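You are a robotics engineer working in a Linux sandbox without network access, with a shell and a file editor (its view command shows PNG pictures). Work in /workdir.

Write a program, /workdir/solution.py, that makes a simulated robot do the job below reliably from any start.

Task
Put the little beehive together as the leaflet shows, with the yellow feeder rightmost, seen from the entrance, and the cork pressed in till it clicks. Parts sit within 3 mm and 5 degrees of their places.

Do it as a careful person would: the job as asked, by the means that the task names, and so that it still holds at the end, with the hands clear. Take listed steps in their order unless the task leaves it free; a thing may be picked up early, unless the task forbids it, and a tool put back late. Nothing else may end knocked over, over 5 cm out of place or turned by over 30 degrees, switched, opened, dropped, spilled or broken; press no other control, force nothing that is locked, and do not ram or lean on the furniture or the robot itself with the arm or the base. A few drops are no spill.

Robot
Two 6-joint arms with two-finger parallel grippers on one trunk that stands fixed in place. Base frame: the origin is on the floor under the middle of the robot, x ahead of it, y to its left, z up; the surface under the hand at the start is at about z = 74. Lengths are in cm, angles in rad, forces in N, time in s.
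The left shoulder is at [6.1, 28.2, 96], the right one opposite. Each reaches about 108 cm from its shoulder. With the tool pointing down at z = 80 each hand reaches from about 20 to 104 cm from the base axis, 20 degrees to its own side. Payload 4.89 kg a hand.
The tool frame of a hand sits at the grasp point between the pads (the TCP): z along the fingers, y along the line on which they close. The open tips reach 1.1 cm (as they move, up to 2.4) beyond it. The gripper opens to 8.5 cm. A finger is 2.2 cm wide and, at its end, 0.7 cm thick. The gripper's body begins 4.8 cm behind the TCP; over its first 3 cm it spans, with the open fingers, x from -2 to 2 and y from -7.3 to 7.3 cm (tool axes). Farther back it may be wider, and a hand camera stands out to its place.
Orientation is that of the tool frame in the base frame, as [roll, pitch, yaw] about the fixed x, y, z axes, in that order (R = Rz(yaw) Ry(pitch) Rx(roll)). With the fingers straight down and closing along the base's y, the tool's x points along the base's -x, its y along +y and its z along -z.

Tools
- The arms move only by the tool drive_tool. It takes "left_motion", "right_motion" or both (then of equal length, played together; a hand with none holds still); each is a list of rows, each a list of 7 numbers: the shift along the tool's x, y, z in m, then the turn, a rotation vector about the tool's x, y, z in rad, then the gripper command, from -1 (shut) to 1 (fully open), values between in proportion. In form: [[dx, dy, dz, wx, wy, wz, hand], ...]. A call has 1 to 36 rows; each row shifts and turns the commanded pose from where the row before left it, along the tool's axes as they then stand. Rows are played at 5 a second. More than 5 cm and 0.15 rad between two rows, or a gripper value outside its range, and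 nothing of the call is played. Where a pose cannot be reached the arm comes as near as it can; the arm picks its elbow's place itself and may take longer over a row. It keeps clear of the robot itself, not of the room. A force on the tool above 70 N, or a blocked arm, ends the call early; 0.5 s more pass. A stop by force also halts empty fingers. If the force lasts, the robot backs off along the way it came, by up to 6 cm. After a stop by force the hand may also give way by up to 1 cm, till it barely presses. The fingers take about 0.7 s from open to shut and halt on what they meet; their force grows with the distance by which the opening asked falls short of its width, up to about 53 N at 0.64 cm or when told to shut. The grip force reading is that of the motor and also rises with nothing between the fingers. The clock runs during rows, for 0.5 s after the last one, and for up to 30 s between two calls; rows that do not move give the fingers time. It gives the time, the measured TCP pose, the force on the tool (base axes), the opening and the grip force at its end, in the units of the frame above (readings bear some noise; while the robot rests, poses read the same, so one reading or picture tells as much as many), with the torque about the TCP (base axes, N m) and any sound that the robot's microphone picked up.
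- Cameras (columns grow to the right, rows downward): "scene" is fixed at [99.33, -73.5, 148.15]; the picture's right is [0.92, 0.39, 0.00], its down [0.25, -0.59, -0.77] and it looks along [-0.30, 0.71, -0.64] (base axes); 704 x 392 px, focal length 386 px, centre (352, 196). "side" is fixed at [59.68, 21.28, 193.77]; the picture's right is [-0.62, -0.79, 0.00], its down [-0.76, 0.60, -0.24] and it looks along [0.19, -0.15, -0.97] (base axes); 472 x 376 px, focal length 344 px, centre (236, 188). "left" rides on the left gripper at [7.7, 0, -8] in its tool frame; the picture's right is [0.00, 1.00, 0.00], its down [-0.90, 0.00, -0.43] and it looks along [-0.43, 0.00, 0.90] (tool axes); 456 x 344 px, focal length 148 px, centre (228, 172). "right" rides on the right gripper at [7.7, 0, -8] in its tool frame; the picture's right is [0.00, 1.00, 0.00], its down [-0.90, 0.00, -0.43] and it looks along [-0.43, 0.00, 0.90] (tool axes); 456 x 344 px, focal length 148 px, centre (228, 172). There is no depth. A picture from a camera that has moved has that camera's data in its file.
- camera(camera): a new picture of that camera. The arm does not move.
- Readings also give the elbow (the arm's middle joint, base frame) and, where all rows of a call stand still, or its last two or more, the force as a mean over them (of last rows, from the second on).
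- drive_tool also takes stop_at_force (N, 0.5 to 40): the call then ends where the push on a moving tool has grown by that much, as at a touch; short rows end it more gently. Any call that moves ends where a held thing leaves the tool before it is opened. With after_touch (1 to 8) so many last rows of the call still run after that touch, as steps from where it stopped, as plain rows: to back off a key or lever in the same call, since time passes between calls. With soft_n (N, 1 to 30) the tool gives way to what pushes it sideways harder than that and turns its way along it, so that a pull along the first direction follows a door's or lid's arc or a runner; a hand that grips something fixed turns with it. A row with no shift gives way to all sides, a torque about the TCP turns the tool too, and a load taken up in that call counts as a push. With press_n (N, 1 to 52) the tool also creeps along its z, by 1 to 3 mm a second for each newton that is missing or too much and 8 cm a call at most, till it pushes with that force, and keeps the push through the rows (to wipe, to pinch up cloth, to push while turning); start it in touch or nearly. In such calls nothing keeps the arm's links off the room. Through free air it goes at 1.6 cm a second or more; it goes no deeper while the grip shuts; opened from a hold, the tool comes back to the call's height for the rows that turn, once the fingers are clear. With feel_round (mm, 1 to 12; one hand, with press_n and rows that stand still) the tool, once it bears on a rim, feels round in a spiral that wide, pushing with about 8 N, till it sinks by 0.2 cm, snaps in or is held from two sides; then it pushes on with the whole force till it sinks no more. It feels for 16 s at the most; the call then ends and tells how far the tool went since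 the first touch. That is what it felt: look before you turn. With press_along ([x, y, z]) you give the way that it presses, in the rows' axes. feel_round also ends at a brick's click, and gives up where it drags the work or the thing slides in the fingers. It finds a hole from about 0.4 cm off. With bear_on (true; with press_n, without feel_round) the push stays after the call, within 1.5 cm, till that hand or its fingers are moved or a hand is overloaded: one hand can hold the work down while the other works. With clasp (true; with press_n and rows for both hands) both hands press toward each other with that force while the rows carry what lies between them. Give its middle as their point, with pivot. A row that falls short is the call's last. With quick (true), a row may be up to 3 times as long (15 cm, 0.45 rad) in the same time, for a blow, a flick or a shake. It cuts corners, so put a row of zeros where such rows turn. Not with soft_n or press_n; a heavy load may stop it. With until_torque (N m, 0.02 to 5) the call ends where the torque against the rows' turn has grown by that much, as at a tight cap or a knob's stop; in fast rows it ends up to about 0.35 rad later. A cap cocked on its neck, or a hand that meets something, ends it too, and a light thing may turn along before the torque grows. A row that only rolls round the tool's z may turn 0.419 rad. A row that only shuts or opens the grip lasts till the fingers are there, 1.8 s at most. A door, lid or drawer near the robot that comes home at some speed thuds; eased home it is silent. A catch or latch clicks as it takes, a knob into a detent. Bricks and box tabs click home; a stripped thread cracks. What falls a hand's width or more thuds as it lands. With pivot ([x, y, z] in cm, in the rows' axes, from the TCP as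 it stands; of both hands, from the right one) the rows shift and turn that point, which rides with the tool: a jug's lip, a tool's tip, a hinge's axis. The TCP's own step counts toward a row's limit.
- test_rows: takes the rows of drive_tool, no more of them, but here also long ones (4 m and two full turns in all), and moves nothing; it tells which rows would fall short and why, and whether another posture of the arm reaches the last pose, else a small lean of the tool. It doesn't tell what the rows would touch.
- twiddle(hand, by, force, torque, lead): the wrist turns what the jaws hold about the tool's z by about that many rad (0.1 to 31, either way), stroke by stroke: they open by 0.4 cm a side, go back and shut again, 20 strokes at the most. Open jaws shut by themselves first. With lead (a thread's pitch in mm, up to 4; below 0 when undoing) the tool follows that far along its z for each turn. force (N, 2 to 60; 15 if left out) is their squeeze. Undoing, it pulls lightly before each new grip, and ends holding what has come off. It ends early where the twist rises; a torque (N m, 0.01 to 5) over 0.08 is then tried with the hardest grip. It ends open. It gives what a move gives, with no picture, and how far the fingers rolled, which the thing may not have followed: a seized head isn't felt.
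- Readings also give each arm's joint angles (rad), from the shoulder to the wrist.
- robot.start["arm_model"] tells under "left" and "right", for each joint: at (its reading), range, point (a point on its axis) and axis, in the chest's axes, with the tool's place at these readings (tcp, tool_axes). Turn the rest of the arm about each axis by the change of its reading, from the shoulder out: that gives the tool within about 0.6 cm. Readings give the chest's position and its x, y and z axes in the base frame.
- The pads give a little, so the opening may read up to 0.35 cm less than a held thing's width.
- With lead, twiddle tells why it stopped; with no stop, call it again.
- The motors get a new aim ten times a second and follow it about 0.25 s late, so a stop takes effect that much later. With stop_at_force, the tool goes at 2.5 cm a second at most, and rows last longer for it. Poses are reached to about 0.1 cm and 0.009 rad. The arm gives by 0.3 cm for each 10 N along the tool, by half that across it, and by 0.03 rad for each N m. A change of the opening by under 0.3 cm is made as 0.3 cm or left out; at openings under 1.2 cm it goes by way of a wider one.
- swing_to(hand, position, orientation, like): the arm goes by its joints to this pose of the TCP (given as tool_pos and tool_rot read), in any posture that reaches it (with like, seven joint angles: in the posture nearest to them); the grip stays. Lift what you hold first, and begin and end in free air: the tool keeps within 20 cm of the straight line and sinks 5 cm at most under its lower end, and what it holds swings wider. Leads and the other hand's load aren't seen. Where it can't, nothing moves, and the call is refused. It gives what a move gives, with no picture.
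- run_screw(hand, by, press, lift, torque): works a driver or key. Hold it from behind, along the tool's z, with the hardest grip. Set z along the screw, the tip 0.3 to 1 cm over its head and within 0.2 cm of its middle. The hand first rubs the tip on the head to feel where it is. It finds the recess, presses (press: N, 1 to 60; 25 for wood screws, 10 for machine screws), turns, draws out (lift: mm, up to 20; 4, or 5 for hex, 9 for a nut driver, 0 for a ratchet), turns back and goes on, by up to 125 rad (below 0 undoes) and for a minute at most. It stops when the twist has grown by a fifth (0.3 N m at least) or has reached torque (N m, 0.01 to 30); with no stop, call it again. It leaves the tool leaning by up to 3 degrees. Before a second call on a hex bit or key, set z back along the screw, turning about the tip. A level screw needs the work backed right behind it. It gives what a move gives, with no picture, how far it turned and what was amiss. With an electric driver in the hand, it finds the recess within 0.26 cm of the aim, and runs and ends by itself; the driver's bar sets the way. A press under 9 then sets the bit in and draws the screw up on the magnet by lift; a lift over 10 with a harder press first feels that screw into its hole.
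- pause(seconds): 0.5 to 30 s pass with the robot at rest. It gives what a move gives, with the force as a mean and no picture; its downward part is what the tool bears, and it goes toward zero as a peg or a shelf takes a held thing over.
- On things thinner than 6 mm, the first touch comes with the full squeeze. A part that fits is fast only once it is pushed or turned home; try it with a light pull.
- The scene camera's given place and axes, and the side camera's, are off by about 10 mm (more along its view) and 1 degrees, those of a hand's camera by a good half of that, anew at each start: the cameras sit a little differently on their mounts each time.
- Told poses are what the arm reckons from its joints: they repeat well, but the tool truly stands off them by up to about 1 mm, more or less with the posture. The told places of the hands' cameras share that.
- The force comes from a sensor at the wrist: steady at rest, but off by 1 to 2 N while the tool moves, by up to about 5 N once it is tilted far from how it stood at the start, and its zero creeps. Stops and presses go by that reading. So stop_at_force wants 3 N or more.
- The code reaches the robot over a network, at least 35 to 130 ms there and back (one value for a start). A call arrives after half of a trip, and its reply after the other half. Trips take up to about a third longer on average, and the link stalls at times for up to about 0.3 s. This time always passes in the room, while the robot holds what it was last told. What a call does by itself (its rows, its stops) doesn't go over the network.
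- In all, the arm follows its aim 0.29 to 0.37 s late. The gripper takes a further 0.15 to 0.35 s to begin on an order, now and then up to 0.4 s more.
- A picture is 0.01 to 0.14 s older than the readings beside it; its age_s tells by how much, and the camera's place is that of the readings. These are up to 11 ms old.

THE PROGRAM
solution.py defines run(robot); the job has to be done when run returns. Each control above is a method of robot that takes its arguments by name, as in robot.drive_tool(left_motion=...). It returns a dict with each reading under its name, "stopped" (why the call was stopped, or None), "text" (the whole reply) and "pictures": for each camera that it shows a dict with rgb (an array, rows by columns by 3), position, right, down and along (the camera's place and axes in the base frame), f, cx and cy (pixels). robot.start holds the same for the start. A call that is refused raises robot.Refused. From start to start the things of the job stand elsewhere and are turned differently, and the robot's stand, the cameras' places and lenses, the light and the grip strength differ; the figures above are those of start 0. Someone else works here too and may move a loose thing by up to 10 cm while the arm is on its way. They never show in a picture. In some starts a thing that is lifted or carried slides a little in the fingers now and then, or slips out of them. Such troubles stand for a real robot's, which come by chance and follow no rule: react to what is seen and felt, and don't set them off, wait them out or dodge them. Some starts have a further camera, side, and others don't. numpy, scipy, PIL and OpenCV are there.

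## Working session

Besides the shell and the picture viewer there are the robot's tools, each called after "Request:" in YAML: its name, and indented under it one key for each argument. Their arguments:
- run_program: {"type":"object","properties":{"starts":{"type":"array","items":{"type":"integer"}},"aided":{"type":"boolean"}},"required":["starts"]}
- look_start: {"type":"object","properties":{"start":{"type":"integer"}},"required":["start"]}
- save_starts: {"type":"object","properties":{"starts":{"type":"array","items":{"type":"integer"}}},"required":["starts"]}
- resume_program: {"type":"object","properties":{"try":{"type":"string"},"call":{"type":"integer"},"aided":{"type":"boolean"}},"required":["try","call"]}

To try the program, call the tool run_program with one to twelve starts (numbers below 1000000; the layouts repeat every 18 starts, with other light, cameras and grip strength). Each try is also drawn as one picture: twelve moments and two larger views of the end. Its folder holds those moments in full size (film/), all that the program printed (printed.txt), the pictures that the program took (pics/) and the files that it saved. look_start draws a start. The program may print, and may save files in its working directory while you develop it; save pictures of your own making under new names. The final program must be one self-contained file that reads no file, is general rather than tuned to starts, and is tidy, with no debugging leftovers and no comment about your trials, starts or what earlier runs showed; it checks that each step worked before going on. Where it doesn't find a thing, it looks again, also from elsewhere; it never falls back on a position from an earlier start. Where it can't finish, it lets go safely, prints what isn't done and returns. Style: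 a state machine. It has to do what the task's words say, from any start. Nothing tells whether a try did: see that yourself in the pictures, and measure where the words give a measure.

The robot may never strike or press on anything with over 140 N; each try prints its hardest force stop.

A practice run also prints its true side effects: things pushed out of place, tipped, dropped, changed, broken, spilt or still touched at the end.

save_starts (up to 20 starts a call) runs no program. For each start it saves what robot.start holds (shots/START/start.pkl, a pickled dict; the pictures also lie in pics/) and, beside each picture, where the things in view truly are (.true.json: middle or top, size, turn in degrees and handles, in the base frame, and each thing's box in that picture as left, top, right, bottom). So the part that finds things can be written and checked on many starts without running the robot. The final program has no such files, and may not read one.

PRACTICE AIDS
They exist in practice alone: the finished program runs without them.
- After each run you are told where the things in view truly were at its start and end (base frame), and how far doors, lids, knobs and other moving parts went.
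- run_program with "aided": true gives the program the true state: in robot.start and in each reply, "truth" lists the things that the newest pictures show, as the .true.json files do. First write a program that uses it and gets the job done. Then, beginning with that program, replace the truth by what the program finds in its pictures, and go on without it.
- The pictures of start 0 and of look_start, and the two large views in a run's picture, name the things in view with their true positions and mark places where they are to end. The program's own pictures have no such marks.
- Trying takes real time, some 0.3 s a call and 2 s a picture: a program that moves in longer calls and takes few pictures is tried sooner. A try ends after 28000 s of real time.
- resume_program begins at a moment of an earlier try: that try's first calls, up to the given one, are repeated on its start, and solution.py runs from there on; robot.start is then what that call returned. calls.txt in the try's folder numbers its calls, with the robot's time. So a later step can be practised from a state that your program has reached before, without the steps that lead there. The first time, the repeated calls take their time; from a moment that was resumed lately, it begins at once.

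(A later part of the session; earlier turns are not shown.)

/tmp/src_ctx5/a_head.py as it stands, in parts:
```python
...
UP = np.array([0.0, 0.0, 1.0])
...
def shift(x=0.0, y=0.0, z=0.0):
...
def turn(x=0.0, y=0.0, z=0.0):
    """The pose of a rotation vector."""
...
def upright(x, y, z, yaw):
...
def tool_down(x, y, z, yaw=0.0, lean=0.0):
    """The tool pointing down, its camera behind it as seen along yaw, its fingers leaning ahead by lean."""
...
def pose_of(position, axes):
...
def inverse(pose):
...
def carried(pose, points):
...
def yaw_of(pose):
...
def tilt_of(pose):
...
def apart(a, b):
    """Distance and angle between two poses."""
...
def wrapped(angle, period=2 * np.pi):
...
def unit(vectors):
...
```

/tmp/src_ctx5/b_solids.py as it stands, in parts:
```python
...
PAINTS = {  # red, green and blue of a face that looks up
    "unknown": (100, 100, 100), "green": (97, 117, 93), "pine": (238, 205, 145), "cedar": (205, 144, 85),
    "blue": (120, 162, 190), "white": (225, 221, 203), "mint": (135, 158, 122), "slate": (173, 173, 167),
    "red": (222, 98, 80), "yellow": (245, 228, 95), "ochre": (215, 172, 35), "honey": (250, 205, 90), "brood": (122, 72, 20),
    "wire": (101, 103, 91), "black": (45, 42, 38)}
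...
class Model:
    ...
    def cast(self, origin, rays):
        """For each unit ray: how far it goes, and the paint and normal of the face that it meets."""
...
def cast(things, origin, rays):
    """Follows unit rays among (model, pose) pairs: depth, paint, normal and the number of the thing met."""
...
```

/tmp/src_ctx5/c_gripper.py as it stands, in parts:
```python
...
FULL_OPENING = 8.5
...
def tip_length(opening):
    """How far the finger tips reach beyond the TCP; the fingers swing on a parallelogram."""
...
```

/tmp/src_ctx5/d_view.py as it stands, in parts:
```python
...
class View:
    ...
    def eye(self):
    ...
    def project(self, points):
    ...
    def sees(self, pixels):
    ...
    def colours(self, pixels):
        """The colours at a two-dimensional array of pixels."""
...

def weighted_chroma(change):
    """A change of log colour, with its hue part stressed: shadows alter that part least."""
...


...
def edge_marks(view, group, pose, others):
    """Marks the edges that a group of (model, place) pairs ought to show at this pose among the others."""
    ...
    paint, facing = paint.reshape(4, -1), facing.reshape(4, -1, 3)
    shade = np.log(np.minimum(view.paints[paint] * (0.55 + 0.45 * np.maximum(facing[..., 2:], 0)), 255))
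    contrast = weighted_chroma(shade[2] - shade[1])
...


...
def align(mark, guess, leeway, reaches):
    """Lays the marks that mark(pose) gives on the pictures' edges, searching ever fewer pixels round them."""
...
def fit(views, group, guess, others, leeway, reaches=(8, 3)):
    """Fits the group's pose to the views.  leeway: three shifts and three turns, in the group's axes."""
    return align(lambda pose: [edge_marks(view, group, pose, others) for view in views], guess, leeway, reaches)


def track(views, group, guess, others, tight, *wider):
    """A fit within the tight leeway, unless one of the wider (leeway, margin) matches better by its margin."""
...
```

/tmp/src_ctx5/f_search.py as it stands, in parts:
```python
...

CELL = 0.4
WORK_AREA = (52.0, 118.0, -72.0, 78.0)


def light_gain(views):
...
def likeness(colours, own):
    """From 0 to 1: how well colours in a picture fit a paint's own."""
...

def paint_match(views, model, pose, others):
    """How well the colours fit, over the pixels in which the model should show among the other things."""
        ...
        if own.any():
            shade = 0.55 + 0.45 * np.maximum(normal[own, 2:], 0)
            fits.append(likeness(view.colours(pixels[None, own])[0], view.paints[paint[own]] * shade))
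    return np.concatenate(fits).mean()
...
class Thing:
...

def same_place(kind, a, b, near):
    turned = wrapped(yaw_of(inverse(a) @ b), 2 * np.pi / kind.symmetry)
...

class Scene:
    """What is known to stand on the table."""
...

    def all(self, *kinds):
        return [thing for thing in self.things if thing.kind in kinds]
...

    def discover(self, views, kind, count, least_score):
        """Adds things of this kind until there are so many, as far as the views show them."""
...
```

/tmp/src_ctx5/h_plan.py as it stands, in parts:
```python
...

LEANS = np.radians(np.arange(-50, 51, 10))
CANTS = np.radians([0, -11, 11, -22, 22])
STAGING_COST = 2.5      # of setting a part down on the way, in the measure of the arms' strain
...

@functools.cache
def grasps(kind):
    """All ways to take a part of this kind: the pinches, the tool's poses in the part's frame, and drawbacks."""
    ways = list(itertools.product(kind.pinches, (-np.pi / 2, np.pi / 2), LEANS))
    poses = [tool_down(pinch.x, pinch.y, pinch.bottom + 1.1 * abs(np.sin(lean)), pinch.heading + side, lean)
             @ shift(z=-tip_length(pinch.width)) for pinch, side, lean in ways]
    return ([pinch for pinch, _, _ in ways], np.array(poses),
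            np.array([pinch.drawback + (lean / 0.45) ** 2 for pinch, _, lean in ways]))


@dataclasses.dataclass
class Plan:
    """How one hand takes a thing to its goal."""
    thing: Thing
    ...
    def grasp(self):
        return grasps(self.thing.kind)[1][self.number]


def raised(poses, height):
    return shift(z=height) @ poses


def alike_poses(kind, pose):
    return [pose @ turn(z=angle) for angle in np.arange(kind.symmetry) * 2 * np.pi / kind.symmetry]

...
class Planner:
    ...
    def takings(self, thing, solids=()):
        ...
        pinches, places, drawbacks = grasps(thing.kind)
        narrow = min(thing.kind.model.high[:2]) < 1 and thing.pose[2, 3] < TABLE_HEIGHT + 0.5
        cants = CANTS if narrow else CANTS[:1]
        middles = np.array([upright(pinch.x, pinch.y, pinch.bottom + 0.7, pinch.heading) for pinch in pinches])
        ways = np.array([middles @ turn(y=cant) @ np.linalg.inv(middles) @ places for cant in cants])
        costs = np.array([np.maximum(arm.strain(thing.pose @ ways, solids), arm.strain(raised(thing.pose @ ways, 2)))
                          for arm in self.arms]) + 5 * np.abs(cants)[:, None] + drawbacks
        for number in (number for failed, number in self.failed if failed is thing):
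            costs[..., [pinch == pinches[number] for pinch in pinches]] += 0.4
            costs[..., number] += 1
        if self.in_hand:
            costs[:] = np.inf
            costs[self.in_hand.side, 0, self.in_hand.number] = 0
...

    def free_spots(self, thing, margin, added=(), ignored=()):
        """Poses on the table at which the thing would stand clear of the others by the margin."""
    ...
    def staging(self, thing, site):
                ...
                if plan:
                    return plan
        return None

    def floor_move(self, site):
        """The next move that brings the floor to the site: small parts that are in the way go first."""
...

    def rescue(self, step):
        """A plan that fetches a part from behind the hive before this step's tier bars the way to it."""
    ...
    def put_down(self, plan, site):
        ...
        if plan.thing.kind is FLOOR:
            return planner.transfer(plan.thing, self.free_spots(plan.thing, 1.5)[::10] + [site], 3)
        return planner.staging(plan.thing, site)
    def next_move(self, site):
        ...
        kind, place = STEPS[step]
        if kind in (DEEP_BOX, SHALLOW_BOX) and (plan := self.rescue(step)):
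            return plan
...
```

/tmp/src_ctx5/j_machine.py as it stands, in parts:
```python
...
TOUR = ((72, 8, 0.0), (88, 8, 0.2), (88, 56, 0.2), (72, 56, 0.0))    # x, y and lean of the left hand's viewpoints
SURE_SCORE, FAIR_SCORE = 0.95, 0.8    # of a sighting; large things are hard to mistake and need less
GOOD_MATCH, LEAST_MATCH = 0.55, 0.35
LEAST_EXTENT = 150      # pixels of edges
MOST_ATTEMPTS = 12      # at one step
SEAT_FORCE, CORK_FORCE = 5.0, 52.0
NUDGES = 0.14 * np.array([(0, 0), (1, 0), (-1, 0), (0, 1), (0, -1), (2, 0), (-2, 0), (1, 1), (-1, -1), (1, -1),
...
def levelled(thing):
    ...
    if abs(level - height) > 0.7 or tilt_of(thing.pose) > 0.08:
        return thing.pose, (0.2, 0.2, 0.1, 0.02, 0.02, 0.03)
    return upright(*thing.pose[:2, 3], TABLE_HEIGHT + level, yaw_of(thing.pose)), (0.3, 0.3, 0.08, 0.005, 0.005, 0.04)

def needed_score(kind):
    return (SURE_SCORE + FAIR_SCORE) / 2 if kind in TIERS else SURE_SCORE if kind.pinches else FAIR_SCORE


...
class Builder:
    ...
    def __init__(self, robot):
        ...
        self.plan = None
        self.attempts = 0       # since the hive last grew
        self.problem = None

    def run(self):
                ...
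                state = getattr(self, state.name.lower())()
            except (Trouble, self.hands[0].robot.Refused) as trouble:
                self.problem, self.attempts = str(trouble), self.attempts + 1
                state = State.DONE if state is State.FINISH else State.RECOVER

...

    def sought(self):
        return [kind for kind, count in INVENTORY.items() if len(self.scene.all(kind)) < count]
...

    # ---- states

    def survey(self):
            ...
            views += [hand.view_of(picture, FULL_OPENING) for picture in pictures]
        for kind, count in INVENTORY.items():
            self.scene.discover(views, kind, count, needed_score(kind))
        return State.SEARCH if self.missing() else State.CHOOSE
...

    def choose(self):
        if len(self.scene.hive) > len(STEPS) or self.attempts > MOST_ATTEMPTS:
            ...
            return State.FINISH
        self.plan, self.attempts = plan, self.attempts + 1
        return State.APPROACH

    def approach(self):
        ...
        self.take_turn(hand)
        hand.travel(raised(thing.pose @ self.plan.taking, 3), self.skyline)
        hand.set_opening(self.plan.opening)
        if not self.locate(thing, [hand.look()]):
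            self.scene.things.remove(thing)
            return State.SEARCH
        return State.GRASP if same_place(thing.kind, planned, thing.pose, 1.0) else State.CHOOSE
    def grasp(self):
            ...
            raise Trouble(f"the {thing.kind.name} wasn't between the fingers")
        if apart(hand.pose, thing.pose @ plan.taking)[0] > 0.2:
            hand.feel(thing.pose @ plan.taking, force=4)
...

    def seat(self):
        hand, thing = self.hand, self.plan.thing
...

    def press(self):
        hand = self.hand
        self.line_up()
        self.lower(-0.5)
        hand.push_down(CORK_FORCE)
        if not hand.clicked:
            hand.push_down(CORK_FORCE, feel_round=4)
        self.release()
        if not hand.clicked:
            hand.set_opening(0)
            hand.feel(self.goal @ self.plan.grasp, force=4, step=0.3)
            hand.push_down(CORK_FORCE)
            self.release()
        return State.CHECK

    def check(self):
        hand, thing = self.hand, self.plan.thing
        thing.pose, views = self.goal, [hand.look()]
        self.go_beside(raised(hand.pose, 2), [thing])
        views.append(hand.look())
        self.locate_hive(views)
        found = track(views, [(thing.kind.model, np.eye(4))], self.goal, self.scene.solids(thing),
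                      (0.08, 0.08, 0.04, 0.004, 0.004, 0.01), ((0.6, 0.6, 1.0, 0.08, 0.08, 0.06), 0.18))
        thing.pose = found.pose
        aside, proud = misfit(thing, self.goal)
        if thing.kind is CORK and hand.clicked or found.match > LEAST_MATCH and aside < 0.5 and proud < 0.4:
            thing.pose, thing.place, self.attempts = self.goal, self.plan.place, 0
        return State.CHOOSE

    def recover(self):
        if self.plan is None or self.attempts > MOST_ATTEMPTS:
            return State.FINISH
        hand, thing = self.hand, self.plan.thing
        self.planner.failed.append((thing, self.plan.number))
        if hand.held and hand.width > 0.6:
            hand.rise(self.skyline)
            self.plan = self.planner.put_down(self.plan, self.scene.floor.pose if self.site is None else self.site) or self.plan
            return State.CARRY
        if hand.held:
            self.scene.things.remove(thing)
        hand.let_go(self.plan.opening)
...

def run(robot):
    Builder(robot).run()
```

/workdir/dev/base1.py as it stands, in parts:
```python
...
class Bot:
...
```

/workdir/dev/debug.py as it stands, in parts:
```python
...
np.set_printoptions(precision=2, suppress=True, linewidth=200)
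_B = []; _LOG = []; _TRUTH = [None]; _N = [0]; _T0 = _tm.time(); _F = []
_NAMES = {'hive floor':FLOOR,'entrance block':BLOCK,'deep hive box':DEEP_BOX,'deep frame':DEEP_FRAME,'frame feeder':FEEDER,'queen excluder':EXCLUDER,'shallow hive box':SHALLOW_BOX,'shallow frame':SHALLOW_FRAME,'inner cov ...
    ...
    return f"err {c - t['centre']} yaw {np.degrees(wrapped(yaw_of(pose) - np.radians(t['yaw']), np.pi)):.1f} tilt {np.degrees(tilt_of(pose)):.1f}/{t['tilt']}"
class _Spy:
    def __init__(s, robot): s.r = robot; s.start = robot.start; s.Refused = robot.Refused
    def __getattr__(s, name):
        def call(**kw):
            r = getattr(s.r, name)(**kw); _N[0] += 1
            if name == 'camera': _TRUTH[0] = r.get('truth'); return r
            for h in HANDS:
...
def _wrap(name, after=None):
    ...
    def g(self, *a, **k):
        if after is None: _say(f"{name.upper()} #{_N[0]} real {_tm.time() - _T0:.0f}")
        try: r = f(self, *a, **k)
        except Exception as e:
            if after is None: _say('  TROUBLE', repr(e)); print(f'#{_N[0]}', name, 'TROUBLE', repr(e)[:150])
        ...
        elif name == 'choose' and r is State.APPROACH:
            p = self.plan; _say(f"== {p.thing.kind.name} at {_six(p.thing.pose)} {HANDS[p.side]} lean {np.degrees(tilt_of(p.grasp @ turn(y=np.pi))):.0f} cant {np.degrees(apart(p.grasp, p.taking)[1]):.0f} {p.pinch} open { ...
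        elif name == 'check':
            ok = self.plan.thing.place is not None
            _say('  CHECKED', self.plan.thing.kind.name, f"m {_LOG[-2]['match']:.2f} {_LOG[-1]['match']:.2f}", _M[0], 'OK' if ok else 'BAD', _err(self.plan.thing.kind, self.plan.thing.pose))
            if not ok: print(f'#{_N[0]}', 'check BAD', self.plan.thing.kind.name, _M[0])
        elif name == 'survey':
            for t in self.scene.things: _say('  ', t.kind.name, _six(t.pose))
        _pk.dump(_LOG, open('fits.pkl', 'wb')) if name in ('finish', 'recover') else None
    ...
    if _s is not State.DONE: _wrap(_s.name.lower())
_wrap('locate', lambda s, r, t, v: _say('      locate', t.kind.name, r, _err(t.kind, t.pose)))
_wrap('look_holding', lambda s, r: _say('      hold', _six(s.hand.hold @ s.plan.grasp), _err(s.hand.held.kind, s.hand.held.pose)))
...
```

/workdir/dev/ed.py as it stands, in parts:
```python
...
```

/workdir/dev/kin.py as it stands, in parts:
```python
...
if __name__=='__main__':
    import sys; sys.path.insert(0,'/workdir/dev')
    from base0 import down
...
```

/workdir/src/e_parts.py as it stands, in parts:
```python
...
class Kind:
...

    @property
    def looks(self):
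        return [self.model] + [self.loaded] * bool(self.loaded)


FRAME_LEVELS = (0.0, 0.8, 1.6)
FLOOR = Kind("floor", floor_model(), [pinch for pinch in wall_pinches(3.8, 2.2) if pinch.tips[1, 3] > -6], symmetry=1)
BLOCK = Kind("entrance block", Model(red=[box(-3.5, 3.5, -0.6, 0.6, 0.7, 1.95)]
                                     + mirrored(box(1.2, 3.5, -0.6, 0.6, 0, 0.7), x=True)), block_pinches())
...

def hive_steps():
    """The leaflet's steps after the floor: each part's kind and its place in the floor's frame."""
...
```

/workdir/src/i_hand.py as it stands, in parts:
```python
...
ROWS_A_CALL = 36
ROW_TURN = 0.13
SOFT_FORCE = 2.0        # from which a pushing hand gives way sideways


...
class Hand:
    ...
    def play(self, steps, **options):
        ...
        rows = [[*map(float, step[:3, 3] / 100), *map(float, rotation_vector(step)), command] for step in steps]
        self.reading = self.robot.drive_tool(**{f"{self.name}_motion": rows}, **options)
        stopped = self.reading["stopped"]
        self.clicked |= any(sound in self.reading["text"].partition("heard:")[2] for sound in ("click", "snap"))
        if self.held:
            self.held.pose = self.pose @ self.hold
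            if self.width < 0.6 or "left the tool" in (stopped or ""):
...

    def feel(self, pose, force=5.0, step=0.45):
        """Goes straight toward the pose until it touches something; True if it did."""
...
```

```bash
cd /workdir/dev && cat > /tmp/e1.py <<'EOF'
import sys; sys.path.insert(0,'/workdir/dev')
from ed import *
f='src/h_plan.py'
sub(f,"LEANS = np.radians(np.arange(-50, 51, 10))\n","")
between(f,"    ways = list(itertools.product(kind.pinches","    return ([pinch for",
'''    ways = [(pinch, side, lean) for pinch in kind.pinches for side in (-np.pi / 2, np.pi / 2) for lean in pinch.leans]
    poses = [pinch.tips @ tool_down(0, 0, 1.1 * abs(np.sin(lean)), side, lean) @ shift(z=-tip_length(pinch.width))
             for pinch, side, lean in ways]
''')
sub(f,'''        return grasps(self.thing.kind)[1][self.number]

''','''        return grasps(self.thing.kind)[1][self.number]

    @property
    def way_in(self):
        """The last two poses on the way to taking the thing: from above, as far as the way it lies allows."""
        aim, across = self.thing.pose @ self.taking, (self.thing.pose @ self.pinch.tips)[:3, 0]
        return [shift(*3 * unit(UP - across * across[2])) @ aim, aim]

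''')
between(f,"        narrow = min(thing.kind.model.high[:2])","        ways = np.array([middles",
'''        narrow = min(thing.kind.model.high[:2]) < 1 and thing.pose[2, 3] < TABLE_HEIGHT + 0.5 and not thing.tipped
        cants = CANTS if narrow else CANTS[:1]
        middles = np.array([pinch.tips for pinch in pinches]) @ shift(z=0.7)
''')
between(f,"        for number in (number for failed","        if self.in_hand:",
'''        for number in (number for failed, number in self.failed if failed is thing):
            near = np.linalg.norm(middles[:, :3, 3] - middles[number, :3, 3], axis=1) < 1
            costs += 0.8 * near * (middles[:, :3, 0] @ middles[number, :3, 0]) ** 2
            costs[..., number] += 0.6
''')
between(f,"    def free_spots(","    def floor_move(",
'''    def free_spots(self, thing, margin, rest=np.eye(4), added=(), ignored=()):
        """Poses on the table at which the thing would rest clear of the others by the margin."""
        free = Skyline([*self.scene.without(thing, *ignored), *added]).tops <= TABLE_HEIGHT
        room = cv2.distanceTransform(np.uint8(free), cv2.DIST_L2, 5) * self.scene.surface
        middles = np.argwhere(room[::2, ::2] > margin) * 2 + Skyline.CORNER
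        outline, spots = carried(rest, thing.kind.model.points)[:, :2], []
        footprint = np.array(list(itertools.product(*np.linspace(outline.min(axis=0), outline.max(axis=0), 9).T)))
        for yaw in np.arange(24) * np.pi / 12:
            fits = room[Skyline.cells(middles[:, None] + footprint @ turn(z=yaw)[:2, :2].T)].min(axis=1) > margin
            spots.append(np.tile(upright(0, 0, TABLE_HEIGHT, yaw) @ rest, (fits.sum(), 1, 1)))
            spots[-1][:, :2, 3] += middles[fits]
        return np.vstack(spots)

    def staging(self, thing, site):
        """A plan that sets the thing down where it can be taken anew, beside the finished hive.

        A fallen part that can't be set on its feet at once is laid on a side from which it can.
        """
        kind, hive = thing.kind, [(FLOOR.model, site)] + [(each.model, site @ place) for each, place in STEPS]
        _, places, drawbacks = grasps(kind)
        into_hive = drawbacks + self.placing_costs(kind, site @ dict(STEPS)[kind])
        onto_feet = np.where(places[:, 2, 2] < -0.6, drawbacks, np.inf)
        sides = [side for side in rests(kind)[1:5] if thing.tipped and tilt_of(side @ inverse(thing.pose)) > 0.8]
        for lying, onward in ((rests(kind)[:1], into_hive), (sides, onto_feet)):
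            for margin in (4.5, 2.5, 1.5) if lying else ():
                spots = np.vstack([self.free_spots(thing, margin, rest, [Thing(FLOOR, site)]) for rest in lying])
                spots = np.random.default_rng(0).permutation(spots)[:150 * (1 + 2 * thing.tipped)]
                if len(spots):
                    costs = (onward + self.reach_costs(kind, spots, 4, hive)).min(axis=(0, 2))
                    if plan := self.transfer(thing, spots, 3, costs + STAGING_COST):
                        return plan
        return None

''')
sub(f,"self.free_spots(plan.thing, 1.5)[::10] + [site], 3)","[*self.free_spots(plan.thing, 1.5)[::10], site], 3)")
between(f,"        if kind in (DEEP_BOX, SHALLOW_BOX) and (plan","        return plan\n\n    def rehearse",
'''        if plan := self.tidying(kind) or kind in (DEEP_BOX, SHALLOW_BOX) and self.rescue(step):
            return plan
        things = [thing for thing in self.scene.loose(kind) if not thing.tipped]
        on_hive = [thing for thing in things if crowds(kind, thing.pose, [floor.solid])]
        goals = alike_poses(kind, floor.pose @ place)
        plan = cheapest(self.transfer(thing, goals, entry_height(kind)) for thing in on_hive or things)
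        if plan:
            plan.place = inverse(floor.pose) @ plan.goal
        if not plan or plan.cost > STAGING_COST + 1.5 and not on_hive:
            plan = cheapest([plan] + [self.staging(thing, floor.pose) for thing in on_hive or things])
''')
sub(f,'''    def rescue(self, step):''','''    def tidying(self, next_kind):
        """A plan for a part that has fallen over, or has fallen onto the hive before its turn."""
        floor = self.scene.floor
        for thing in self.scene.without(*self.scene.hive):
            astray = thing.kind is not next_kind and crowds(thing.kind, thing.pose, [floor.solid])
            if thing.kind.pinches and (thing.tipped or astray) and (plan := self.staging(thing, floor.pose)):
                return plan
        return None

    def rescue(self, step):''')
f='src/f_search.py'
sub(f,'''    @property
    def points(self):
        return carried(self.pose, self.kind.model.points)
''','''    @property
    def points(self):
        return carried(self.pose, self.kind.model.points)

    @property
    def tipped(self):
        return tilt_of(self.pose) > 0.35
''')
f='src/e_parts.py'
sub(f,'''def hive_steps():''','''@functools.cache
def rests(kind):
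    """How a part lies on the plane z = 0: upright, on each of its four sides, and upside down."""
    points, poses = kind.model.points, [np.eye(4)]
    faces = ConvexHull(points - kind.model.middle).equations
    for down in ((1, 0, 0), (-1, 0, 0), (0, 1, 0), (0, -1, 0), UP):
        normal = faces[np.argmin(faces[:, :3] @ down / faces[:, 3]), :3]
        pose = turn(*Rotation.align_vectors(-UP, normal)[0].as_rotvec()) @ shift(*-kind.model.middle)
        poses.append(shift(z=-carried(pose, points)[:, 2].min()) @ pose)
    return poses


def hive_steps():''')
f='src/d_view.py'
between(f,'''    """Fits the group's pose to the views.''','''def track(''',
'''    """Fits the group's pose to the views.  leeway: three shifts and three turns, as if the group stood upright."""
    mix = (inverse(guess) @ turn(z=yaw_of(guess)))[:3, :3] ** 2
    leeway = np.sqrt(np.reshape(leeway, (2, 3)) ** 2 @ mix.T).ravel()
    return align(lambda pose: [edge_marks(view, group, pose, others) for view in views], guess, leeway, reaches)


''')
EOF
python /tmp/e1.py && cat > t43.py <<'EOF'
from fl import *
import time
for kind in (DEEP_FRAME, SHALLOW_FRAME, FEEDER, BLOCK, CORK, DEEP_BOX, SHALLOW_BOX, ROOF):
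    P, G, D = grasps(kind)
    print(kind.name, len(P), [np.round(np.degrees(tilt_of(r))) for r in rests(kind)])
    for r in rests(kind):
        pose = shift(75, 0, 74) @ r
        ok = []
        for p, g, d in zip(P, G, D):
            t = pose @ g
            if t[2,2] < -0.2 and abs(t[2,1]) < 0.75:
                o, c = finger_room(p, t, (kind.model, pose), [(CORK.model, shift(0,0,0)), TABLE])
                if o: ok.append((round(d,1), o, round(float(np.degrees(np.arccos(-g[2,2])))), round(float(np.degrees(np.arccos(-t[2,2]))))))
        import collections
        print('   ', np.round(r[2,:3],2), len(ok), [k for k,_ in collections.Counter((a,b) for _,_,a,b in ok).most_common(30) if tilt_of(r)>0.3])
EOF
export OMP_NUM_THREADS=1 OPENBLAS_NUM_THREADS=1; python t43.py
```

```text
deep frame 260 [np.float64(0.0), np.float64(90.0), np.float64(90.0), np.float64(83.0), np.float64(83.0), np.float64(180.0)]
    [0. 0. 1.] 228 []
    [-1.  0.  0.] 12 [(90, 17), (90, 26), (90, 34)]
    [1. 0. 0.] 12 [(90, 17), (90, 26), (90, 34)]
    [ 0.   -0.99  0.12] 109 [(50, 33), (40, 43), (30, 53), (20, 63), (10, 73), (45, 38), (90, 73), (90, 64), (90, 56), (135, 52)]
    [0.   0.99 0.12] 109 [(30, 53), (40, 43), (50, 33), (20, 63), (10, 73), (45, 38), (90, 73), (90, 64), (90, 56), (135, 52)]
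    [-0.  0. -1.] 8 [(135, 45)]
shallow frame 276 [np.float64(0.0), np.float64(90.0), np.float64(90.0), np.float64(80.0), np.float64(80.0), np.float64(180.0)]
    [0. 0. 1.] 228 []
    [-1.  0.  0.] 20 [(90, 46), (90, 17), (90, 26), (90, 34)]
    [1. 0. 0.] 20 [(90, 46), (90, 17), (90, 26), (90, 34)]
    [ 0.   -0.98  0.18] 119 [(50, 30), (40, 40), (30, 50), (20, 60), (10, 70), (90, 45), (45, 35), (90, 73), (90, 65), (90, 56), (135, 55)]
    [0.   0.98 0.18] 119 [(30, 50), (40, 40), (50, 30), (20, 60), (10, 70), (90, 45), (45, 35), (90, 73), (90, 65), (90, 56), (135, 55)]
    [-0.  0. -1.] 8 [(135, 45)]
feeder 260 [np.float64(0.0), np.float64(90.0), np.float64(90.0), np.float64(83.0), np.float64(83.0), np.float64(180.0)]
    [0. 0. 1.] 228 []
    [-1.  0.  0.] 12 [(90, 17), (90, 26), (90, 34)]
    [1. 0. 0.] 12 [(90, 17), (90, 26), (90, 34)]
    [ 0.   -0.99  0.12] 109 [(50, 33), (40, 43), (30, 53), (20, 63), (10, 73), (45, 38), (90, 73), (90, 64), (90, 56), (135, 52)]
    [0.   0.99 0.12] 109 [(30, 53), (40, 43), (50, 33), (20, 63), (10, 73), (45, 38), (90, 73), (90, 64), (90, 56), (135, 52)]
    [-0.  0. -1.] 8 [(135, 45)]
entrance block 82 [np.float64(0.0), np.float64(90.0), np.float64(90.0), np.float64(90.0), np.float64(90.0), np.float64(180.0)]
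    [0. 0. 1.] 74 []
    [-1.  0.  0.] 18 [(50, 40), (40, 50), (30, 60), (20, 70)]
    [1. 0. 0.] 18 [(50, 40), (40, 50), (30, 60), (20, 70)]
    [ 0. -1.  0.] 4 [(45, 45), (135, 45)]
    [0. 1. 0.] 4 [(135, 45), (45, 45)]
    [-0.  0. -1.] 8 [(135, 45)]
cork 240 [np.float64(0.0), np.float64(82.0), np.float64(82.0), np.float64(82.0), np.float64(82.0), np.float64(180.0)]
    [0. 0. 1.] 176 []
    [-0.99  0.    0.14] 15 [(45, 42), (45, 37), (135, 53), (135, 57), (20, 62), (30, 52)]
    [0.99 0.   0.14] 15 [(45, 42), (45, 37), (135, 53), (135, 57), (20, 62), (30, 52)]
    [ 0.   -0.99  0.14] 15 [(45, 37), (45, 42), (135, 53), (135, 57), (20, 62), (30, 52)]
    [0.   0.99 0.14] 15 [(45, 37), (45, 42), (135, 53), (135, 57), (20, 62), (30, 52)]
    [-0.  0. -1.] 64 [(135, 45)]
deep box 360 [np.float64(0.0), np.float64(90.0), np.float64(90.0), np.float64(90.0), np.float64(90.0), np.float64(180.0)]
    [0. 0. 1.] 276 []
    [-1.  0.  0.] 64 [(30, 60), (40, 50), (45, 45), (135, 45), (20, 70), (50, 40)]
    [1. 0. 0.] 64 [(40, 50), (30, 60), (45, 45), (135, 45), (20, 70), (50, 40)]
    [ 0. -1.  0.] 54 [(45, 45), (20, 70), (50, 40), (40, 50), (30, 60), (135, 45)]
    [0. 1. 0.] 54 [(45, 45), (20, 70), (30, 60), (40, 50), (50, 40), (135, 45)]
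    [-0.  0. -1.] 40 [(135, 45)]
shallow box 360 [np.float64(0.0), np.float64(90.0), np.float64(90.0), np.float64(90.0), np.float64(90.0), np.float64(180.0)]
    [0. 0. 1.] 276 []
    [-1.  0.  0.] 64 [(30, 60), (40, 50), (45, 45), (135, 45), (20, 70), (50, 40)]
    [1. 0. 0.] 64 [(40, 50), (30, 60), (45, 45), (135, 45), (20, 70), (50, 40)]
    [ 0. -1.  0.] 54 [(45, 45), (20, 70), (50, 40), (40, 50), (30, 60), (135, 45)]
    [0. 1. 0.] 54 [(45, 45), (20, 70), (30, 60), (40, 50), (50, 40), (135, 45)]
    [-0.  0. -1.] 40 [(135, 45)]
roof 66 [np.float64(0.0), np.float64(155.0), np.float64(155.0), np.float64(90.0), np.float64(90.0), np.float64(180.0)]
    [0. 0. 1.] 66 []
    [-0.43  0.   -0.9 ] 0 []
    [ 0.43  0.   -0.9 ] 0 []
    [ 0. -1.  0.] 23 [(50, 40), (40, 50), (30, 60), (20, 70)]
    [0. 1. 0.] 23 [(30, 60), (40, 50), (50, 40), (20, 70)]
    [-0.  0. -1.] 0 []
```

```bash
cd /workdir/dev && cat > /tmp/e2.py <<'EOF'
import sys; sys.path.insert(0,'/workdir/dev')
from ed import *
f='src/f_search.py'
sub(f,'''def paint_match(views''','''@functools.cache
def silhouettes(model):
    """For each outlook: points on the side of the model that is seen from there, their paints, and its area."""
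    chance, table = np.random.default_rng(0), []
    for outlook in OUTLOOKS:
        across = unit(np.cross(outlook, [0.31, 0.53, 0.79]))
        rays = unit(chance.uniform(-1, 1, (1500, 2)) @ [across, np.cross(outlook, across)] * model.radius - 40 * outlook)
        depth, paint, _ = model.cast(model.middle + 40 * outlook, rays)
        hits = np.flatnonzero(np.isfinite(depth))
        some = np.resize(hits, 60)
        table.append((40 * outlook + rays[some] * depth[some, None], paint[some], len(hits) * model.radius ** 2))
    return [np.array(column) for column in zip(*table)]


class Surprise:
    """Where a view shows a model's paints although the known solids have other ones there."""

    def __init__(self, view, model, solids):
        self.view, self.model, image = view, model, view.image[::2, ::2]
        pixels = 2 * np.indices(image.shape[1::-1]).T.reshape(-1, 2)
        depth, paint, normal, _ = cast(solids, view.eye, view.rays(pixels))
        explained = likeness(image, (view.paints[paint] * shading(normal)).reshape(image.shape))
        self.depth, self.gain = depth.reshape(explained.shape), np.zeros((len(PAINTS), *explained.shape))
        for paint in set(model.paints):
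            self.gain[paint] = np.maximum(*(likeness(image, shade * view.paints[paint]) for shade in (0.6, 1.0)))
        self.gain -= np.maximum(explained, 0.25)

    def filled(self, turns, middles):
        """How much of it the model would account for, turned in these ways and with its middle at these places."""
        points, paints, areas = silhouettes(self.model)
        outlook = (((self.view.eye - middles)[:, None] @ turns)[:, 0] @ OUTLOOKS.T).argmax(axis=1)
        points = points[outlook] @ turns.transpose(0, 2, 1) + middles[:, None]
        pixels = self.view.project(points)
        seen = self.view.sees(pixels)
        u, v = np.moveaxis(np.rint(pixels / 2).astype(int) * seen[..., None], -1, 0)
        seen &= np.linalg.norm(points - self.view.eye, axis=-1) < self.depth[v, u] + 0.3
        return areas[outlook] * (self.gain[paints[outlook], v, u] * seen).mean(axis=1)


def fallen_poses(views, model, solids, skyline, count=10):
    """Poses in any attitude, on the table or on other things, at which the model best fills what is new in the views."""
    surprises, chance = [Surprise(view, model, solids) for view in views], np.random.default_rng(0)
    corners = model.points[ConvexHull(model.points).vertices] - model.middle
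    quarter_turns = Rotation.create_group("O").as_matrix()

    def scored(turns, middles):
        """Brings the middles to heights at which the model may rest, and scores the poses."""
        below = (turns[:, 2] @ corners.T).min(axis=1)
        middles[:, 2] = np.clip(middles[:, 2], TABLE_HEIGHT - below, skyline.grown[2][skyline.cells(middles)] - below)
        return sum(surprise.filled(turns, middles) for surprise in surprises)

    low, high = (skyline.front - 2, WORK_AREA[2], TABLE_HEIGHT), (WORK_AREA[1], WORK_AREA[3], skyline.tops.max() + 10)
    turns, middles = Rotation.random(30000, random_state=chance).as_matrix(), chance.uniform(low, high, (30000, 3))
    scores, poses = scored(turns, middles), []
    for _ in range(count):
        first = scores.argmax()
        best, attitude, middle = scores[first], turns[first], middles[first]
        scores[np.linalg.norm(middles - middle, axis=1) < 0.6 * model.radius] *= 0.7
        scores[first] = -np.inf
        for _ in range(20):
            sizes = np.exp(chance.uniform(-3.5, 0, (200, 1))) * (np.arange(200) > 0)[:, None]
            tries = Rotation.from_rotvec(0.6 * sizes * chance.normal(size=(200, 3))).as_matrix() @ attitude
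            tries[-48:] = tries[-48:] @ np.tile(quarter_turns, (2, 1, 1))
            places = middle + 0.4 * model.radius * sizes * chance.normal(size=(200, 3))
            best = scored(tries, places).argmax()
            attitude, middle = tries[best], places[best]
        poses.append(pose_of(middle, attitude.T) @ shift(*-model.middle))
    return poses


def paint_match(views''')
sub(f,"        best, attitude, middle = scores[first], turns[first], middles[first]","        attitude, middle = turns[first], middles[first]")
sub(f,'''            shade = 0.55 + 0.45 * np.maximum(normal[own, 2:], 0)
            fits.append(likeness(view.colours(pixels[None, own])[0], view.paints[paint[own]] * shade))''',
'''            fits.append(likeness(view.colours(pixels[None, own])[0], view.paints[paint[own]] * shading(normal[own])))''')
sub(f,"WORK_AREA = (52.0, 118.0, -72.0, 78.0)\n","WORK_AREA = (52.0, 118.0, -72.0, 78.0)\nOUTLOOKS = unit(np.random.default_rng(0).normal(size=(400, 3)))     # directions all round a part\n")
between(f,"    def discover(self","\0",'') if False else None
s=open('/workdir/'+f).read(); i=s.index("    def discover(self")
s=s[:i]+'''    def fallen_sightings(self, views, kind):
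        """Scores and poses at which the views show a part of this kind in any attitude."""
        others, group, guesses, found = self.solids(), [(kind.model, np.eye(4))], [], []
        upside_down = shift(*kind.model.middle) @ turn(x=np.pi) @ shift(*-kind.model.middle)
        for pose in fallen_poses(views, kind.model, others, Skyline(self.things)):
            if not any(same_place(kind, pose, guess, 0.5, 0.15) for guess in guesses):
                guesses += [pose, pose @ upside_down]
        for guess in guesses:
            near = best_views(views, kind.model, guess)
            result = fit(near, group, guess, others, (0.5, 0.5, 0.4, 0.12, 0.12, 0.12), (8, 4, 2))
            if result.match > 0.35 and result.extent > LEAST_EXTENT / 2 and not overlaps(kind, result.pose, others):
                found.append((result.match + 0.7 * paint_match(near, kind.model, result.pose, others), result.pose))
        return found

    def discover(self, views, kind, least_score, stations=None):
        """Adds things of this kind until all are there, as far as the views show them.

        With stations, the places that were looked at closely, fallen parts are sought too, and a likely
        sighting far from all of them isn't trusted: it is returned as the next place to look at.
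        """
        known, count = None, INVENTORY[kind]
        while known != len(self.all(kind)) < count:
            known = len(self.all(kind))
            found = self.sightings(views, kind, WORK_AREA, count - known, self.solids())
            found += self.fallen_sightings(views[-6:], kind) if stations and kind.pinches else []
            for score, pose in sorted(found, key=lambda each: -each[0]):
                thing, twins = Thing(kind, pose), [twin.solid for twin in self.all(kind)]
                if len(twins) == count or overlaps(kind, pose, twins) or crowds(kind, pose, twins) and not thing.tipped:
                    continue
                if stations and score > HINT_SCORE and np.linalg.norm(stations - thing.middle, axis=1).min() > 10:
                    return thing.middle
                if score > least_score:
                    self.things.append(thing)
        return None
'''
open('/workdir/'+f,'w').write(s)
sub(f,'''    @property
    def tipped(self):''','''    @property
    def middle(self):
        return carried(self.pose, self.kind.model.middle)

    @property
    def tipped(self):''')
between(f,"def same_place(","class Scene:",'''def same_place(kind, a, b, near, angle=0.4):
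    turned = wrapped(yaw_of(inverse(a) @ b), 2 * np.pi / kind.symmetry)
    return np.linalg.norm(a[:3, 3] - b[:3, 3]) < near and max(abs(turned), tilt_of(inverse(a) @ b)) < angle


''')
sub(f,"CELL = 0.4\n","CELL = 0.4\nSURE_SCORE, FAIR_SCORE, HINT_SCORE = 0.95, 0.8, 0.65      # of a sighting\nLEAST_EXTENT = 150      # pixels of edges\n")
f='src/d_view.py'
sub(f,'''def weighted_chroma(''','''def shading(normals):
    """How bright faces look, compared with one that looks up."""
    return 0.55 + 0.45 * np.maximum(normals[..., 2:], 0)


def weighted_chroma(''')
sub(f,"view.paints[paint] * (0.55 + 0.45 * np.maximum(facing[..., 2:], 0)), 255","view.paints[paint] * shading(facing), 255")

f='src/i_hand.py'
sub(f,'''        self.reading = self.robot.drive_tool(**{f"{self.name}_motion": rows}, **options)
''','''        try:
            self.reading = self.robot.drive_tool(**{f"{self.name}_motion": rows}, **options)
        except self.robot.Refused as refusal:
            raise Trouble(str(refusal)) from refusal
''')
s=open('/workdir/'+f).read()
s+='''
    def viewpoint(self, point, heading, skyline):
        """A pose from which the camera looks down at the point from nearby, and about along this heading."""
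        ways = np.array(list(itertools.product(range(3, 40, 4), (1, 0.6, 0.3), (0.1, 0.35, 0.6))))
        poses = np.array([upright(*point, share * heading) @ tool_down(-back, 0, 13, 0, lean) for back, share, lean in ways])
        poses[:, 2, 3] += skyline.lacking(self.arm, self.body, poses)
        costs = self.arm.strain(poses) + np.linalg.norm(poses[:, :3, 3] - point, axis=1) / 4 + ways @ [0, -3, 1]
        return poses[np.argmin(costs)]
'''
open('/workdir/'+f,'w').write(s)

f='src/j_machine.py'
sub(f,"SURE_SCORE, FAIR_SCORE = 0.95, 0.8    # of a sighting; large things are hard to mistake and need less\n","")
sub(f,"LEAST_EXTENT = 150      # pixels of edges\n","")
sub(f,"MOST_ATTEMPTS = 12      # at one step\n","MOST_ATTEMPTS = 24      # at one step\nMOST_STATIONS = 12      # places that one search looks at\n")
sub(f,"def needed_score(kind):\n",'def needed_score(kind):\n    """How good a sighting has to be; large things are hard to mistake."""\n')
sub(f,"        return thing.pose, (0.2, 0.2, 0.1, 0.02, 0.02, 0.03)","        return thing.pose, (0.2, 0.2, 0.1, 0.04, 0.04, 0.04)")
sub(f,'''        self.attempts = 0       # since the hive last grew
''','''        self.first_view = None  # of the part that is about to be taken
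        self.retreating = False     # whether the plan only serves to free the hand after trouble
        self.attempts = 0       # since the hive last grew
''')
between(f,"            except (Trouble, self.hands","    @property\n    def hand(self)",
'''            except Trouble as trouble:
                self.problem, self.attempts = str(trouble), self.attempts + 1
                self.scene.forget(trouble.lost)
                state = State.DONE if state is State.FINISH else State.RECOVER

''')
sub('src/f_search.py','''    def all(self, *kinds):''','''    def forget(self, thing):
        self.things = self.without(thing)

    def all(self, *kinds):''')
between(f,"        for kind, count in INVENTORY.items():\n            self.scene.discover","    def choose(self)",
'''        for kind in INVENTORY:
            self.scene.discover(views, kind, needed_score(kind))
        return State.SEARCH if self.missing() else State.CHOOSE

    def search(self):
        stations = [np.array([x, y, TABLE_HEIGHT]) for x in (74, 96) for y in (-48, -16, 16, 48)]
        if self.plan:
            last = self.plan.thing.middle
            stations.sort(key=lambda station: np.linalg.norm(station - last))
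            stations.insert(0, np.r_[last[:2], min(last[2], self.skyline.grown[2][Skyline.cells(last)])])
        visited, views = [], []
        while stations and self.missing():
            visited.append(stations.pop(0))
            views += self.look_round(visited[-1])
            for kind in self.sought():
                hint = self.scene.discover(views, kind, needed_score(kind) if stations else FAIR_SCORE, visited)
                if hint is not None and len(visited) + len(stations) < MOST_STATIONS:
                    stations.insert(0, hint)
        if self.missing():
            self.problem = "not found: " + ", ".join(kind.name for kind in self.missing())
            return State.FINISH
        return State.CHOOSE

''')
sub(f,"MOST_STATIONS = 12 ","MOST_STATIONS = 14 ")
sub(f,'''    # ---- states
''','''    def look_round(self, point):
        """Views of this point from three sides."""
        hand, views = self.hands[int(point[1] < 0)], []
        self.take_turn(hand)
        for heading in (1.4, 0, -1.4):
            with contextlib.suppress(Trouble):
                hand.travel(hand.viewpoint(point, heading, self.skyline), self.skyline)
            hand.set_opening(FULL_OPENING)
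            views.append(hand.look())
        return views

    # ---- states
''')
sub(f,"        self.plan, self.attempts = plan, self.attempts + 1\n","        self.plan, self.retreating, self.attempts = plan, False, self.attempts + 1\n")
between(f,"        hand.travel(raised(thing.pose @ self.plan.taking, 3)","        if apart(hand.pose, thing.pose @ plan.taking)[0] > 0.2:",
'''        hand.travel(self.plan.way_in[0], self.skyline)
        hand.set_opening(self.plan.opening)
        self.first_view = hand.look()
        if not self.locate(thing, [self.first_view]):
            self.scene.forget(thing)
            return State.SEARCH
        return State.GRASP if same_place(thing.kind, planned, thing.pose, 1.0) else State.CHOOSE

    def grasp(self):
        hand, plan, thing = self.hand, self.plan, self.plan.thing
        entry, aim = plan.way_in
        hand.follow([raised(entry, hand.pose[2, 3] - entry[2, 3])])
        touched = hand.follow([entry, aim], FEELING_STEP, stop_at_force=4) and hand.pose[2, 3] > aim[2, 3] + 0.3
        view = hand.look()
        if touched or not self.locate(thing, [view]) or apart(aim, thing.pose @ plan.taking)[0] > 0.7:
            raise Trouble(f"the {thing.kind.name} wasn't between the fingers")
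        if apart(aim, thing.pose @ plan.taking)[0] < 0.45:
            self.locate(thing, [self.first_view, view])
''')
sub('src/i_hand.py',"ROW_TURN = 0.13\n","ROW_TURN = 0.13\nFEELING_STEP = 0.45     # of a row that may end in a touch\n")
sub('src/i_hand.py',"def feel(self, pose, force=5.0, step=0.45)","def feel(self, pose, force=5.0, step=FEELING_STEP)")
sub(f,'''        if not self.locate(thing, [hand.look()]):
            self.scene.things.remove(thing)
        return State.SEARCH if''','''        if not self.locate(thing, [hand.look()]):
            self.scene.forget(thing)
        return State.SEARCH if''')
s=open('/workdir/'+f).read(); i=s.index("    def press(self):"); j=s.index("def run(robot):")
s=s[:i]+'''    def press(self):
        hand = self.hand
        self.line_up()
        self.lower(-0.5)
        hand.push_down(CORK_FORCE, soft_n=SOFT_FORCE)
        if not hand.clicked and self.failures > 0:
            hand.push_down(CORK_FORCE, feel_round=4)
        self.release()
        hand.set_opening(0)
        hand.feel(self.goal @ self.plan.grasp, force=4, step=0.3)
        hand.push_down(CORK_FORCE, soft_n=SOFT_FORCE)
        self.release()
        return State.CHECK

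    def sits(self, views):
        """Fits the part that was just put into the hive to the views; True if it is in its place."""
        thing = self.plan.thing
        found = track(views, [(thing.kind.model, np.eye(4))], self.goal, self.scene.solids(thing),
                      (0.08, 0.08, 0.04, 0.004, 0.004, 0.01), ((0.6, 0.6, 1.0, 0.08, 0.08, 0.06), 0.18))
        thing.pose = found.pose
        aside, proud = misfit(thing, self.goal)
        if found.match < LEAST_MATCH:
            raise Trouble(f"the {thing.kind.name} isn't seen in its place", thing)
        return aside < 0.5 and proud < 0.4

    def check(self):
        hand, thing = self.hand, self.plan.thing
        thing.pose = self.goal
        if not (thing.kind is CORK and hand.clicked):
            views = [hand.look()]
            self.go_beside(raised(hand.pose, 2), [thing])
            views.append(hand.look())
            if not (self.sits(views) or self.locate_hive(views) and self.sits(views)):
                raise Trouble(f"the {thing.kind.name} doesn't sit in its place")
            if thing.kind is CORK and self.failures < 3:
                raise Trouble("the cork hasn't clicked")
        thing.pose, thing.place, self.attempts = self.goal, self.plan.place, 0
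        return State.CHOOSE

    def recover(self):
        if self.plan is None or self.attempts > MOST_ATTEMPTS:
            return State.FINISH
        hand, thing = self.hand, self.plan.thing
        self.planner.failed.append((thing, self.plan.number))
        if hand.held and not self.retreating:
            self.retreating = True
            hand.rise(self.skyline)
            if plan := self.planner.put_down(self.plan, self.scene.floor.pose if self.site is None else self.site):
                self.plan = plan
                return State.CARRY
        if hand.held:
            self.lay_down()
            self.scene.forget(thing)
        hand.let_go(max(hand.opening, self.plan.release))
        hand.rise(self.skyline)
        return State.SEARCH if self.missing() else State.CHOOSE

    def finish(self):
        left = [kind.name for kind, _ in STEPS[max(len(self.scene.hive) - 1, 0):]]
        print(f"Not done ({self.problem}): {', '.join(left)}" if left else "The hive is built.")
        for hand in self.hands:
            with contextlib.suppress(Trouble):
                if hand.held:
                    self.lay_down()
                hand.rise(self.skyline)
                hand.travel(hand.rest, self.skyline)
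        return State.DONE


'''+s[j:]
open('/workdir/'+f,'w').write(s)
sub(f,'''    def seat(self):''','''    def lay_down(self):
        """Lowers what the hand holds onto whatever is under it, and lets it go."""
        self.hand.feel(raised(self.hand.pose, TABLE_HEIGHT - 0.5 - self.hand.held.points[:, 2].min()), SEAT_FORCE)
        self.release()

    def seat(self):''')
sub(f,'''    def sought(self):''','''    @property
    def failures(self):
        """How often the part at hand has given trouble."""
        return sum(thing is self.plan.thing for thing, _ in self.planner.failed)

    def sought(self):''')
sub(f,"                state = State.DONE if state is State.FINISH else State.RECOVER","                state = State.RECOVER")
EOF
python /tmp/e2.py && cd /workdir && ./build.sh final
```

```text
2046 solution.py
```

```bash
cd /workdir/dev && cat > /tmp/e3.py <<'EOF'
import sys; sys.path.insert(0,'/workdir/dev')
from ed import *
f='src/j_machine.py'
sub(f,"hand.let_go(max(hand.opening, self.plan.release))","hand.let_go(hand.opening or min(self.plan.opening, self.plan.release))")
f='dev/debug.py'
sub(f,"{p.pinch} open","pinch {p.pinch.tips[:3, 3]} w{p.pinch.width} open")
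between(f,"        elif name == 'check':","        elif name == 'survey':",
'''        elif name == 'check':
            _say('  CHECKED', self.plan.thing.kind.name, f"m {_LOG[-2]['match']:.2f} {_LOG[-1]['match']:.2f}", _M[0], 'OK', _err(self.plan.thing.kind, self.plan.thing.pose))
        elif name == 'search':
            new = [t for t in self.scene.things if t not in before]
            for t in new: _say('  FOUND', t.kind.name, _six(t.pose), _err(t.kind, t.pose)); print(f'#{_N[0]} found', t.kind.name, t.middle.round(1), 'up', t.pose[2, :3], _err(t.kind, t.pose))
''')
sub(f,'''        try: r = f(self, *a, **k)
''','''        if after is None: _STATE[:] = name, self
        before = list(self.scene.things)
        if name == 'search': _SEARCH.append(dict(n=_N[0], things=[(t.kind.name, t.pose) for t in before], last=self.plan and self.plan.thing.pose, views=[]))
        try: r = f(self, *a, **k)
''')
sub(f,"_B = [];","_STATE = [None, None]; _SEARCH = []; _DROPPED = []; _RNG = [];")
sub(f,'''            r = getattr(s.r, name)(**kw); _N[0] += 1
''','''            r = (name == 'drive_tool' and _drop(s.r, kw)) or getattr(s.r, name)(**kw); _N[0] += 1
''')
sub(f,'''class _Spy:''','''_DROP = {}
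def _drop(robot, kw):
    name, b = _STATE
    if not _DROP or name not in ('grasp', 'carry') or not b.hand.held or b.hand.held in _DROPPED: return None
    if not _RNG: _RNG.append(np.random.default_rng(int(robot.start['pictures']['scene']['rgb'].sum())))
    key = b.hand.name + '_motion'; rows = kw[key]
    if np.abs(np.array(rows)[:, :3]).sum() < 0.03 or _RNG[0].random() > _DROP.get(b.hand.held.kind, 0): return None
    _DROPPED.append(b.hand.held); k = _RNG[0].integers(1, len(rows) + 1)
    r = robot.drive_tool(**{key: rows[:k] + [[0] * 6 + [2 * (b.plan.pinch.width + 1.0) / 8.5 - 1]] * 3})
    print(f'#{_N[0]} DROP', b.hand.held.kind.name, 'in', name, 'at', r[b.hand.name + '_tool_pos'])
    _N[0] += 1
    return robot.drive_tool(**{key: [[0] * 6 + [-1]] * 4})
class _Spy:''')
sub(f,'''_wrap('locate', lambda''','''_wrap('look_round', lambda s, r, p: (_SEARCH[-1]['views'].extend((v.n, v.pose, v.opening, v.hand, v.mount, []) for v in r), _SEARCH[-1].setdefault('truth', []).append(_TRUTH[0]), _say('      station', p), _pk.dump(_SEARCH, open('search.pkl', 'wb'))))
_wrap('locate', lambda''')
EOF
python /tmp/e3.py && cd /workdir && cat > build.sh <<'EOF'
#!/bin/sh
# ./build.sh [final|drop]
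cd /workdir; cat src/[a-z]_*.py > solution.py
[ "$1" = final ] || cat dev/debug.py >> solution.py
[ "$1" = drop ] && cat dev/drop.py >> solution.py
python3 -c "import solution" && rm -rf __pycache__ && wc -l solution.py
EOF
cat > dev/drop.py <<'EOF'
_DROP.update({BLOCK: 0.25, DEEP_BOX: 0.1, DEEP_FRAME: 0.12, FEEDER: 0.15, EXCLUDER: 0.15, SHALLOW_BOX: 0.15, SHALLOW_FRAME: 0.15, COVER: 0.2, CORK: 0.4, ROOF: 0.2})
EOF
./build.sh drop
python -m pyflakes solution.py 2>&1 | head; cd dev; cat t28.py
```

```text
2140 solution.py
python3.13: No module named pyflakes
from fl import *
import time
def start_truth(s):
    return json.load(open(glob.glob(f'/workdir/shots/{s%18}/pics/*scene*.true.json')[0]))
def go(run):
    s=int(run.split('start')[1]); views=survey_views(run); sc=Scene(); t0=time.time(); out=[]
    T=start_truth(s); T=T if isinstance(T,list) else T.get('things',T)
    orig=sc.sightings; log={}
    def sg(views,kind,*a):
        r=orig(views,kind,*a); log.setdefault(kind,[]).extend(r); return r
    sc.sightings=sg
    for kind,count in INVENTORY.items():
        sc.discover(views,kind,count,SURE_SCORE if kind.pinches else FAIR_SCORE)
        got=sc.all(kind); acc=[s_ for s_,p in log[kind] if any(p is t.pose for t in got)]
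        rej=[s_ for s_,p in log[kind] if not any(same_place(kind,p,t.pose,1.5) for t in got)]
        errs=[np.linalg.norm(truth_of(kind,t.pose,T)['centre']-carried(t.pose,kind.model.middle)) for t in got if truth_of(kind,t.pose,T)]
        if len(got)<count or min(acc)<1.0 or max(errs,default=0)>0.45:
            out.append(f"{kind.name[:9]} {len(got)}/{count} a{min(acc,default=0):.2f} r{max(rej,default=0):.2f} e{max(errs,default=0):.1f}")
    print(s,' | '.join(out),round(time.time()-t0),flush=True)
for run in sys.argv[1:]: go(run)
```

```bash
cd /workdir/dev && cat > t44.py <<'EOF'
from fl import *
import time
run=sys.argv[1]; views=survey_views(run); things=survey_things(run)
for kind in (BLOCK,CORK,FEEDER,SHALLOW_BOX,COVER,ROOF):
    sc=Scene(); gone=[t for t in things if t.kind is kind][0]; sc.things=[t for t in things if t is not gone]
    vs=best_views(views,kind.model,gone.pose,4); t0=time.time()
    F=sorted(sc.fallen_sightings(vs,kind),key=lambda e:-e[0])
    print(kind.name,round(time.time()-t0,1),[(round(float(s),2),round(float(np.linalg.norm(Thing(kind,p).middle-gone.middle)),1),round(float(np.degrees(tilt_of(p))))) for s,p in F[:6]])
EOF
export OMP_NUM_THREADS=1 OPENBLAS_NUM_THREADS=1; python t44.py 013_start48 & python t44.py 013_start51 > /tmp/o2; wait; cat /tmp/o2
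```

```text
entrance block 4.0 [(1.48, 0.1, 1), (1.48, 0.1, 1), (1.31, 0.2, 178), (1.3, 0.2, 178), (1.14, 0.6, 87), (1.08, 0.6, 93)]
cork 4.4 [(1.35, 0.3, 19), (1.2, 0.9, 47), (1.17, 0.5, 70), (1.15, 0.7, 116), (1.09, 0.7, 133), (1.03, 0.7, 152)]
feeder 4.3 [(1.04, 0.5, 92), (1.01, 0.8, 89), (1.0, 0.9, 92), (0.95, 1.4, 99), (0.91, 1.5, 90), (0.9, 1.3, 89)]
shallow box 6.6 []
inner cover 4.5 [(1.37, 0.0, 0)]
roof 4.8 [(1.55, 0.0, 0), (1.53, 0.1, 0)]
entrance block 3.7 []
cork 4.6 [(1.38, 0.1, 4), (1.15, 0.3, 53), (1.12, 0.5, 127), (0.95, 0.8, 172)]
feeder 3.7 [(0.53, 1.0, 110)]
shallow box 5.7 [(0.82, 33.0, 23)]
inner cover 5.0 [(1.31, 0.0, 0), (1.06, 0.5, 180), (0.83, 70.8, 87)]
roof 4.7 [(1.55, 0.0, 0), (1.55, 0.0, 0), (0.7, 42.5, 118)]
```

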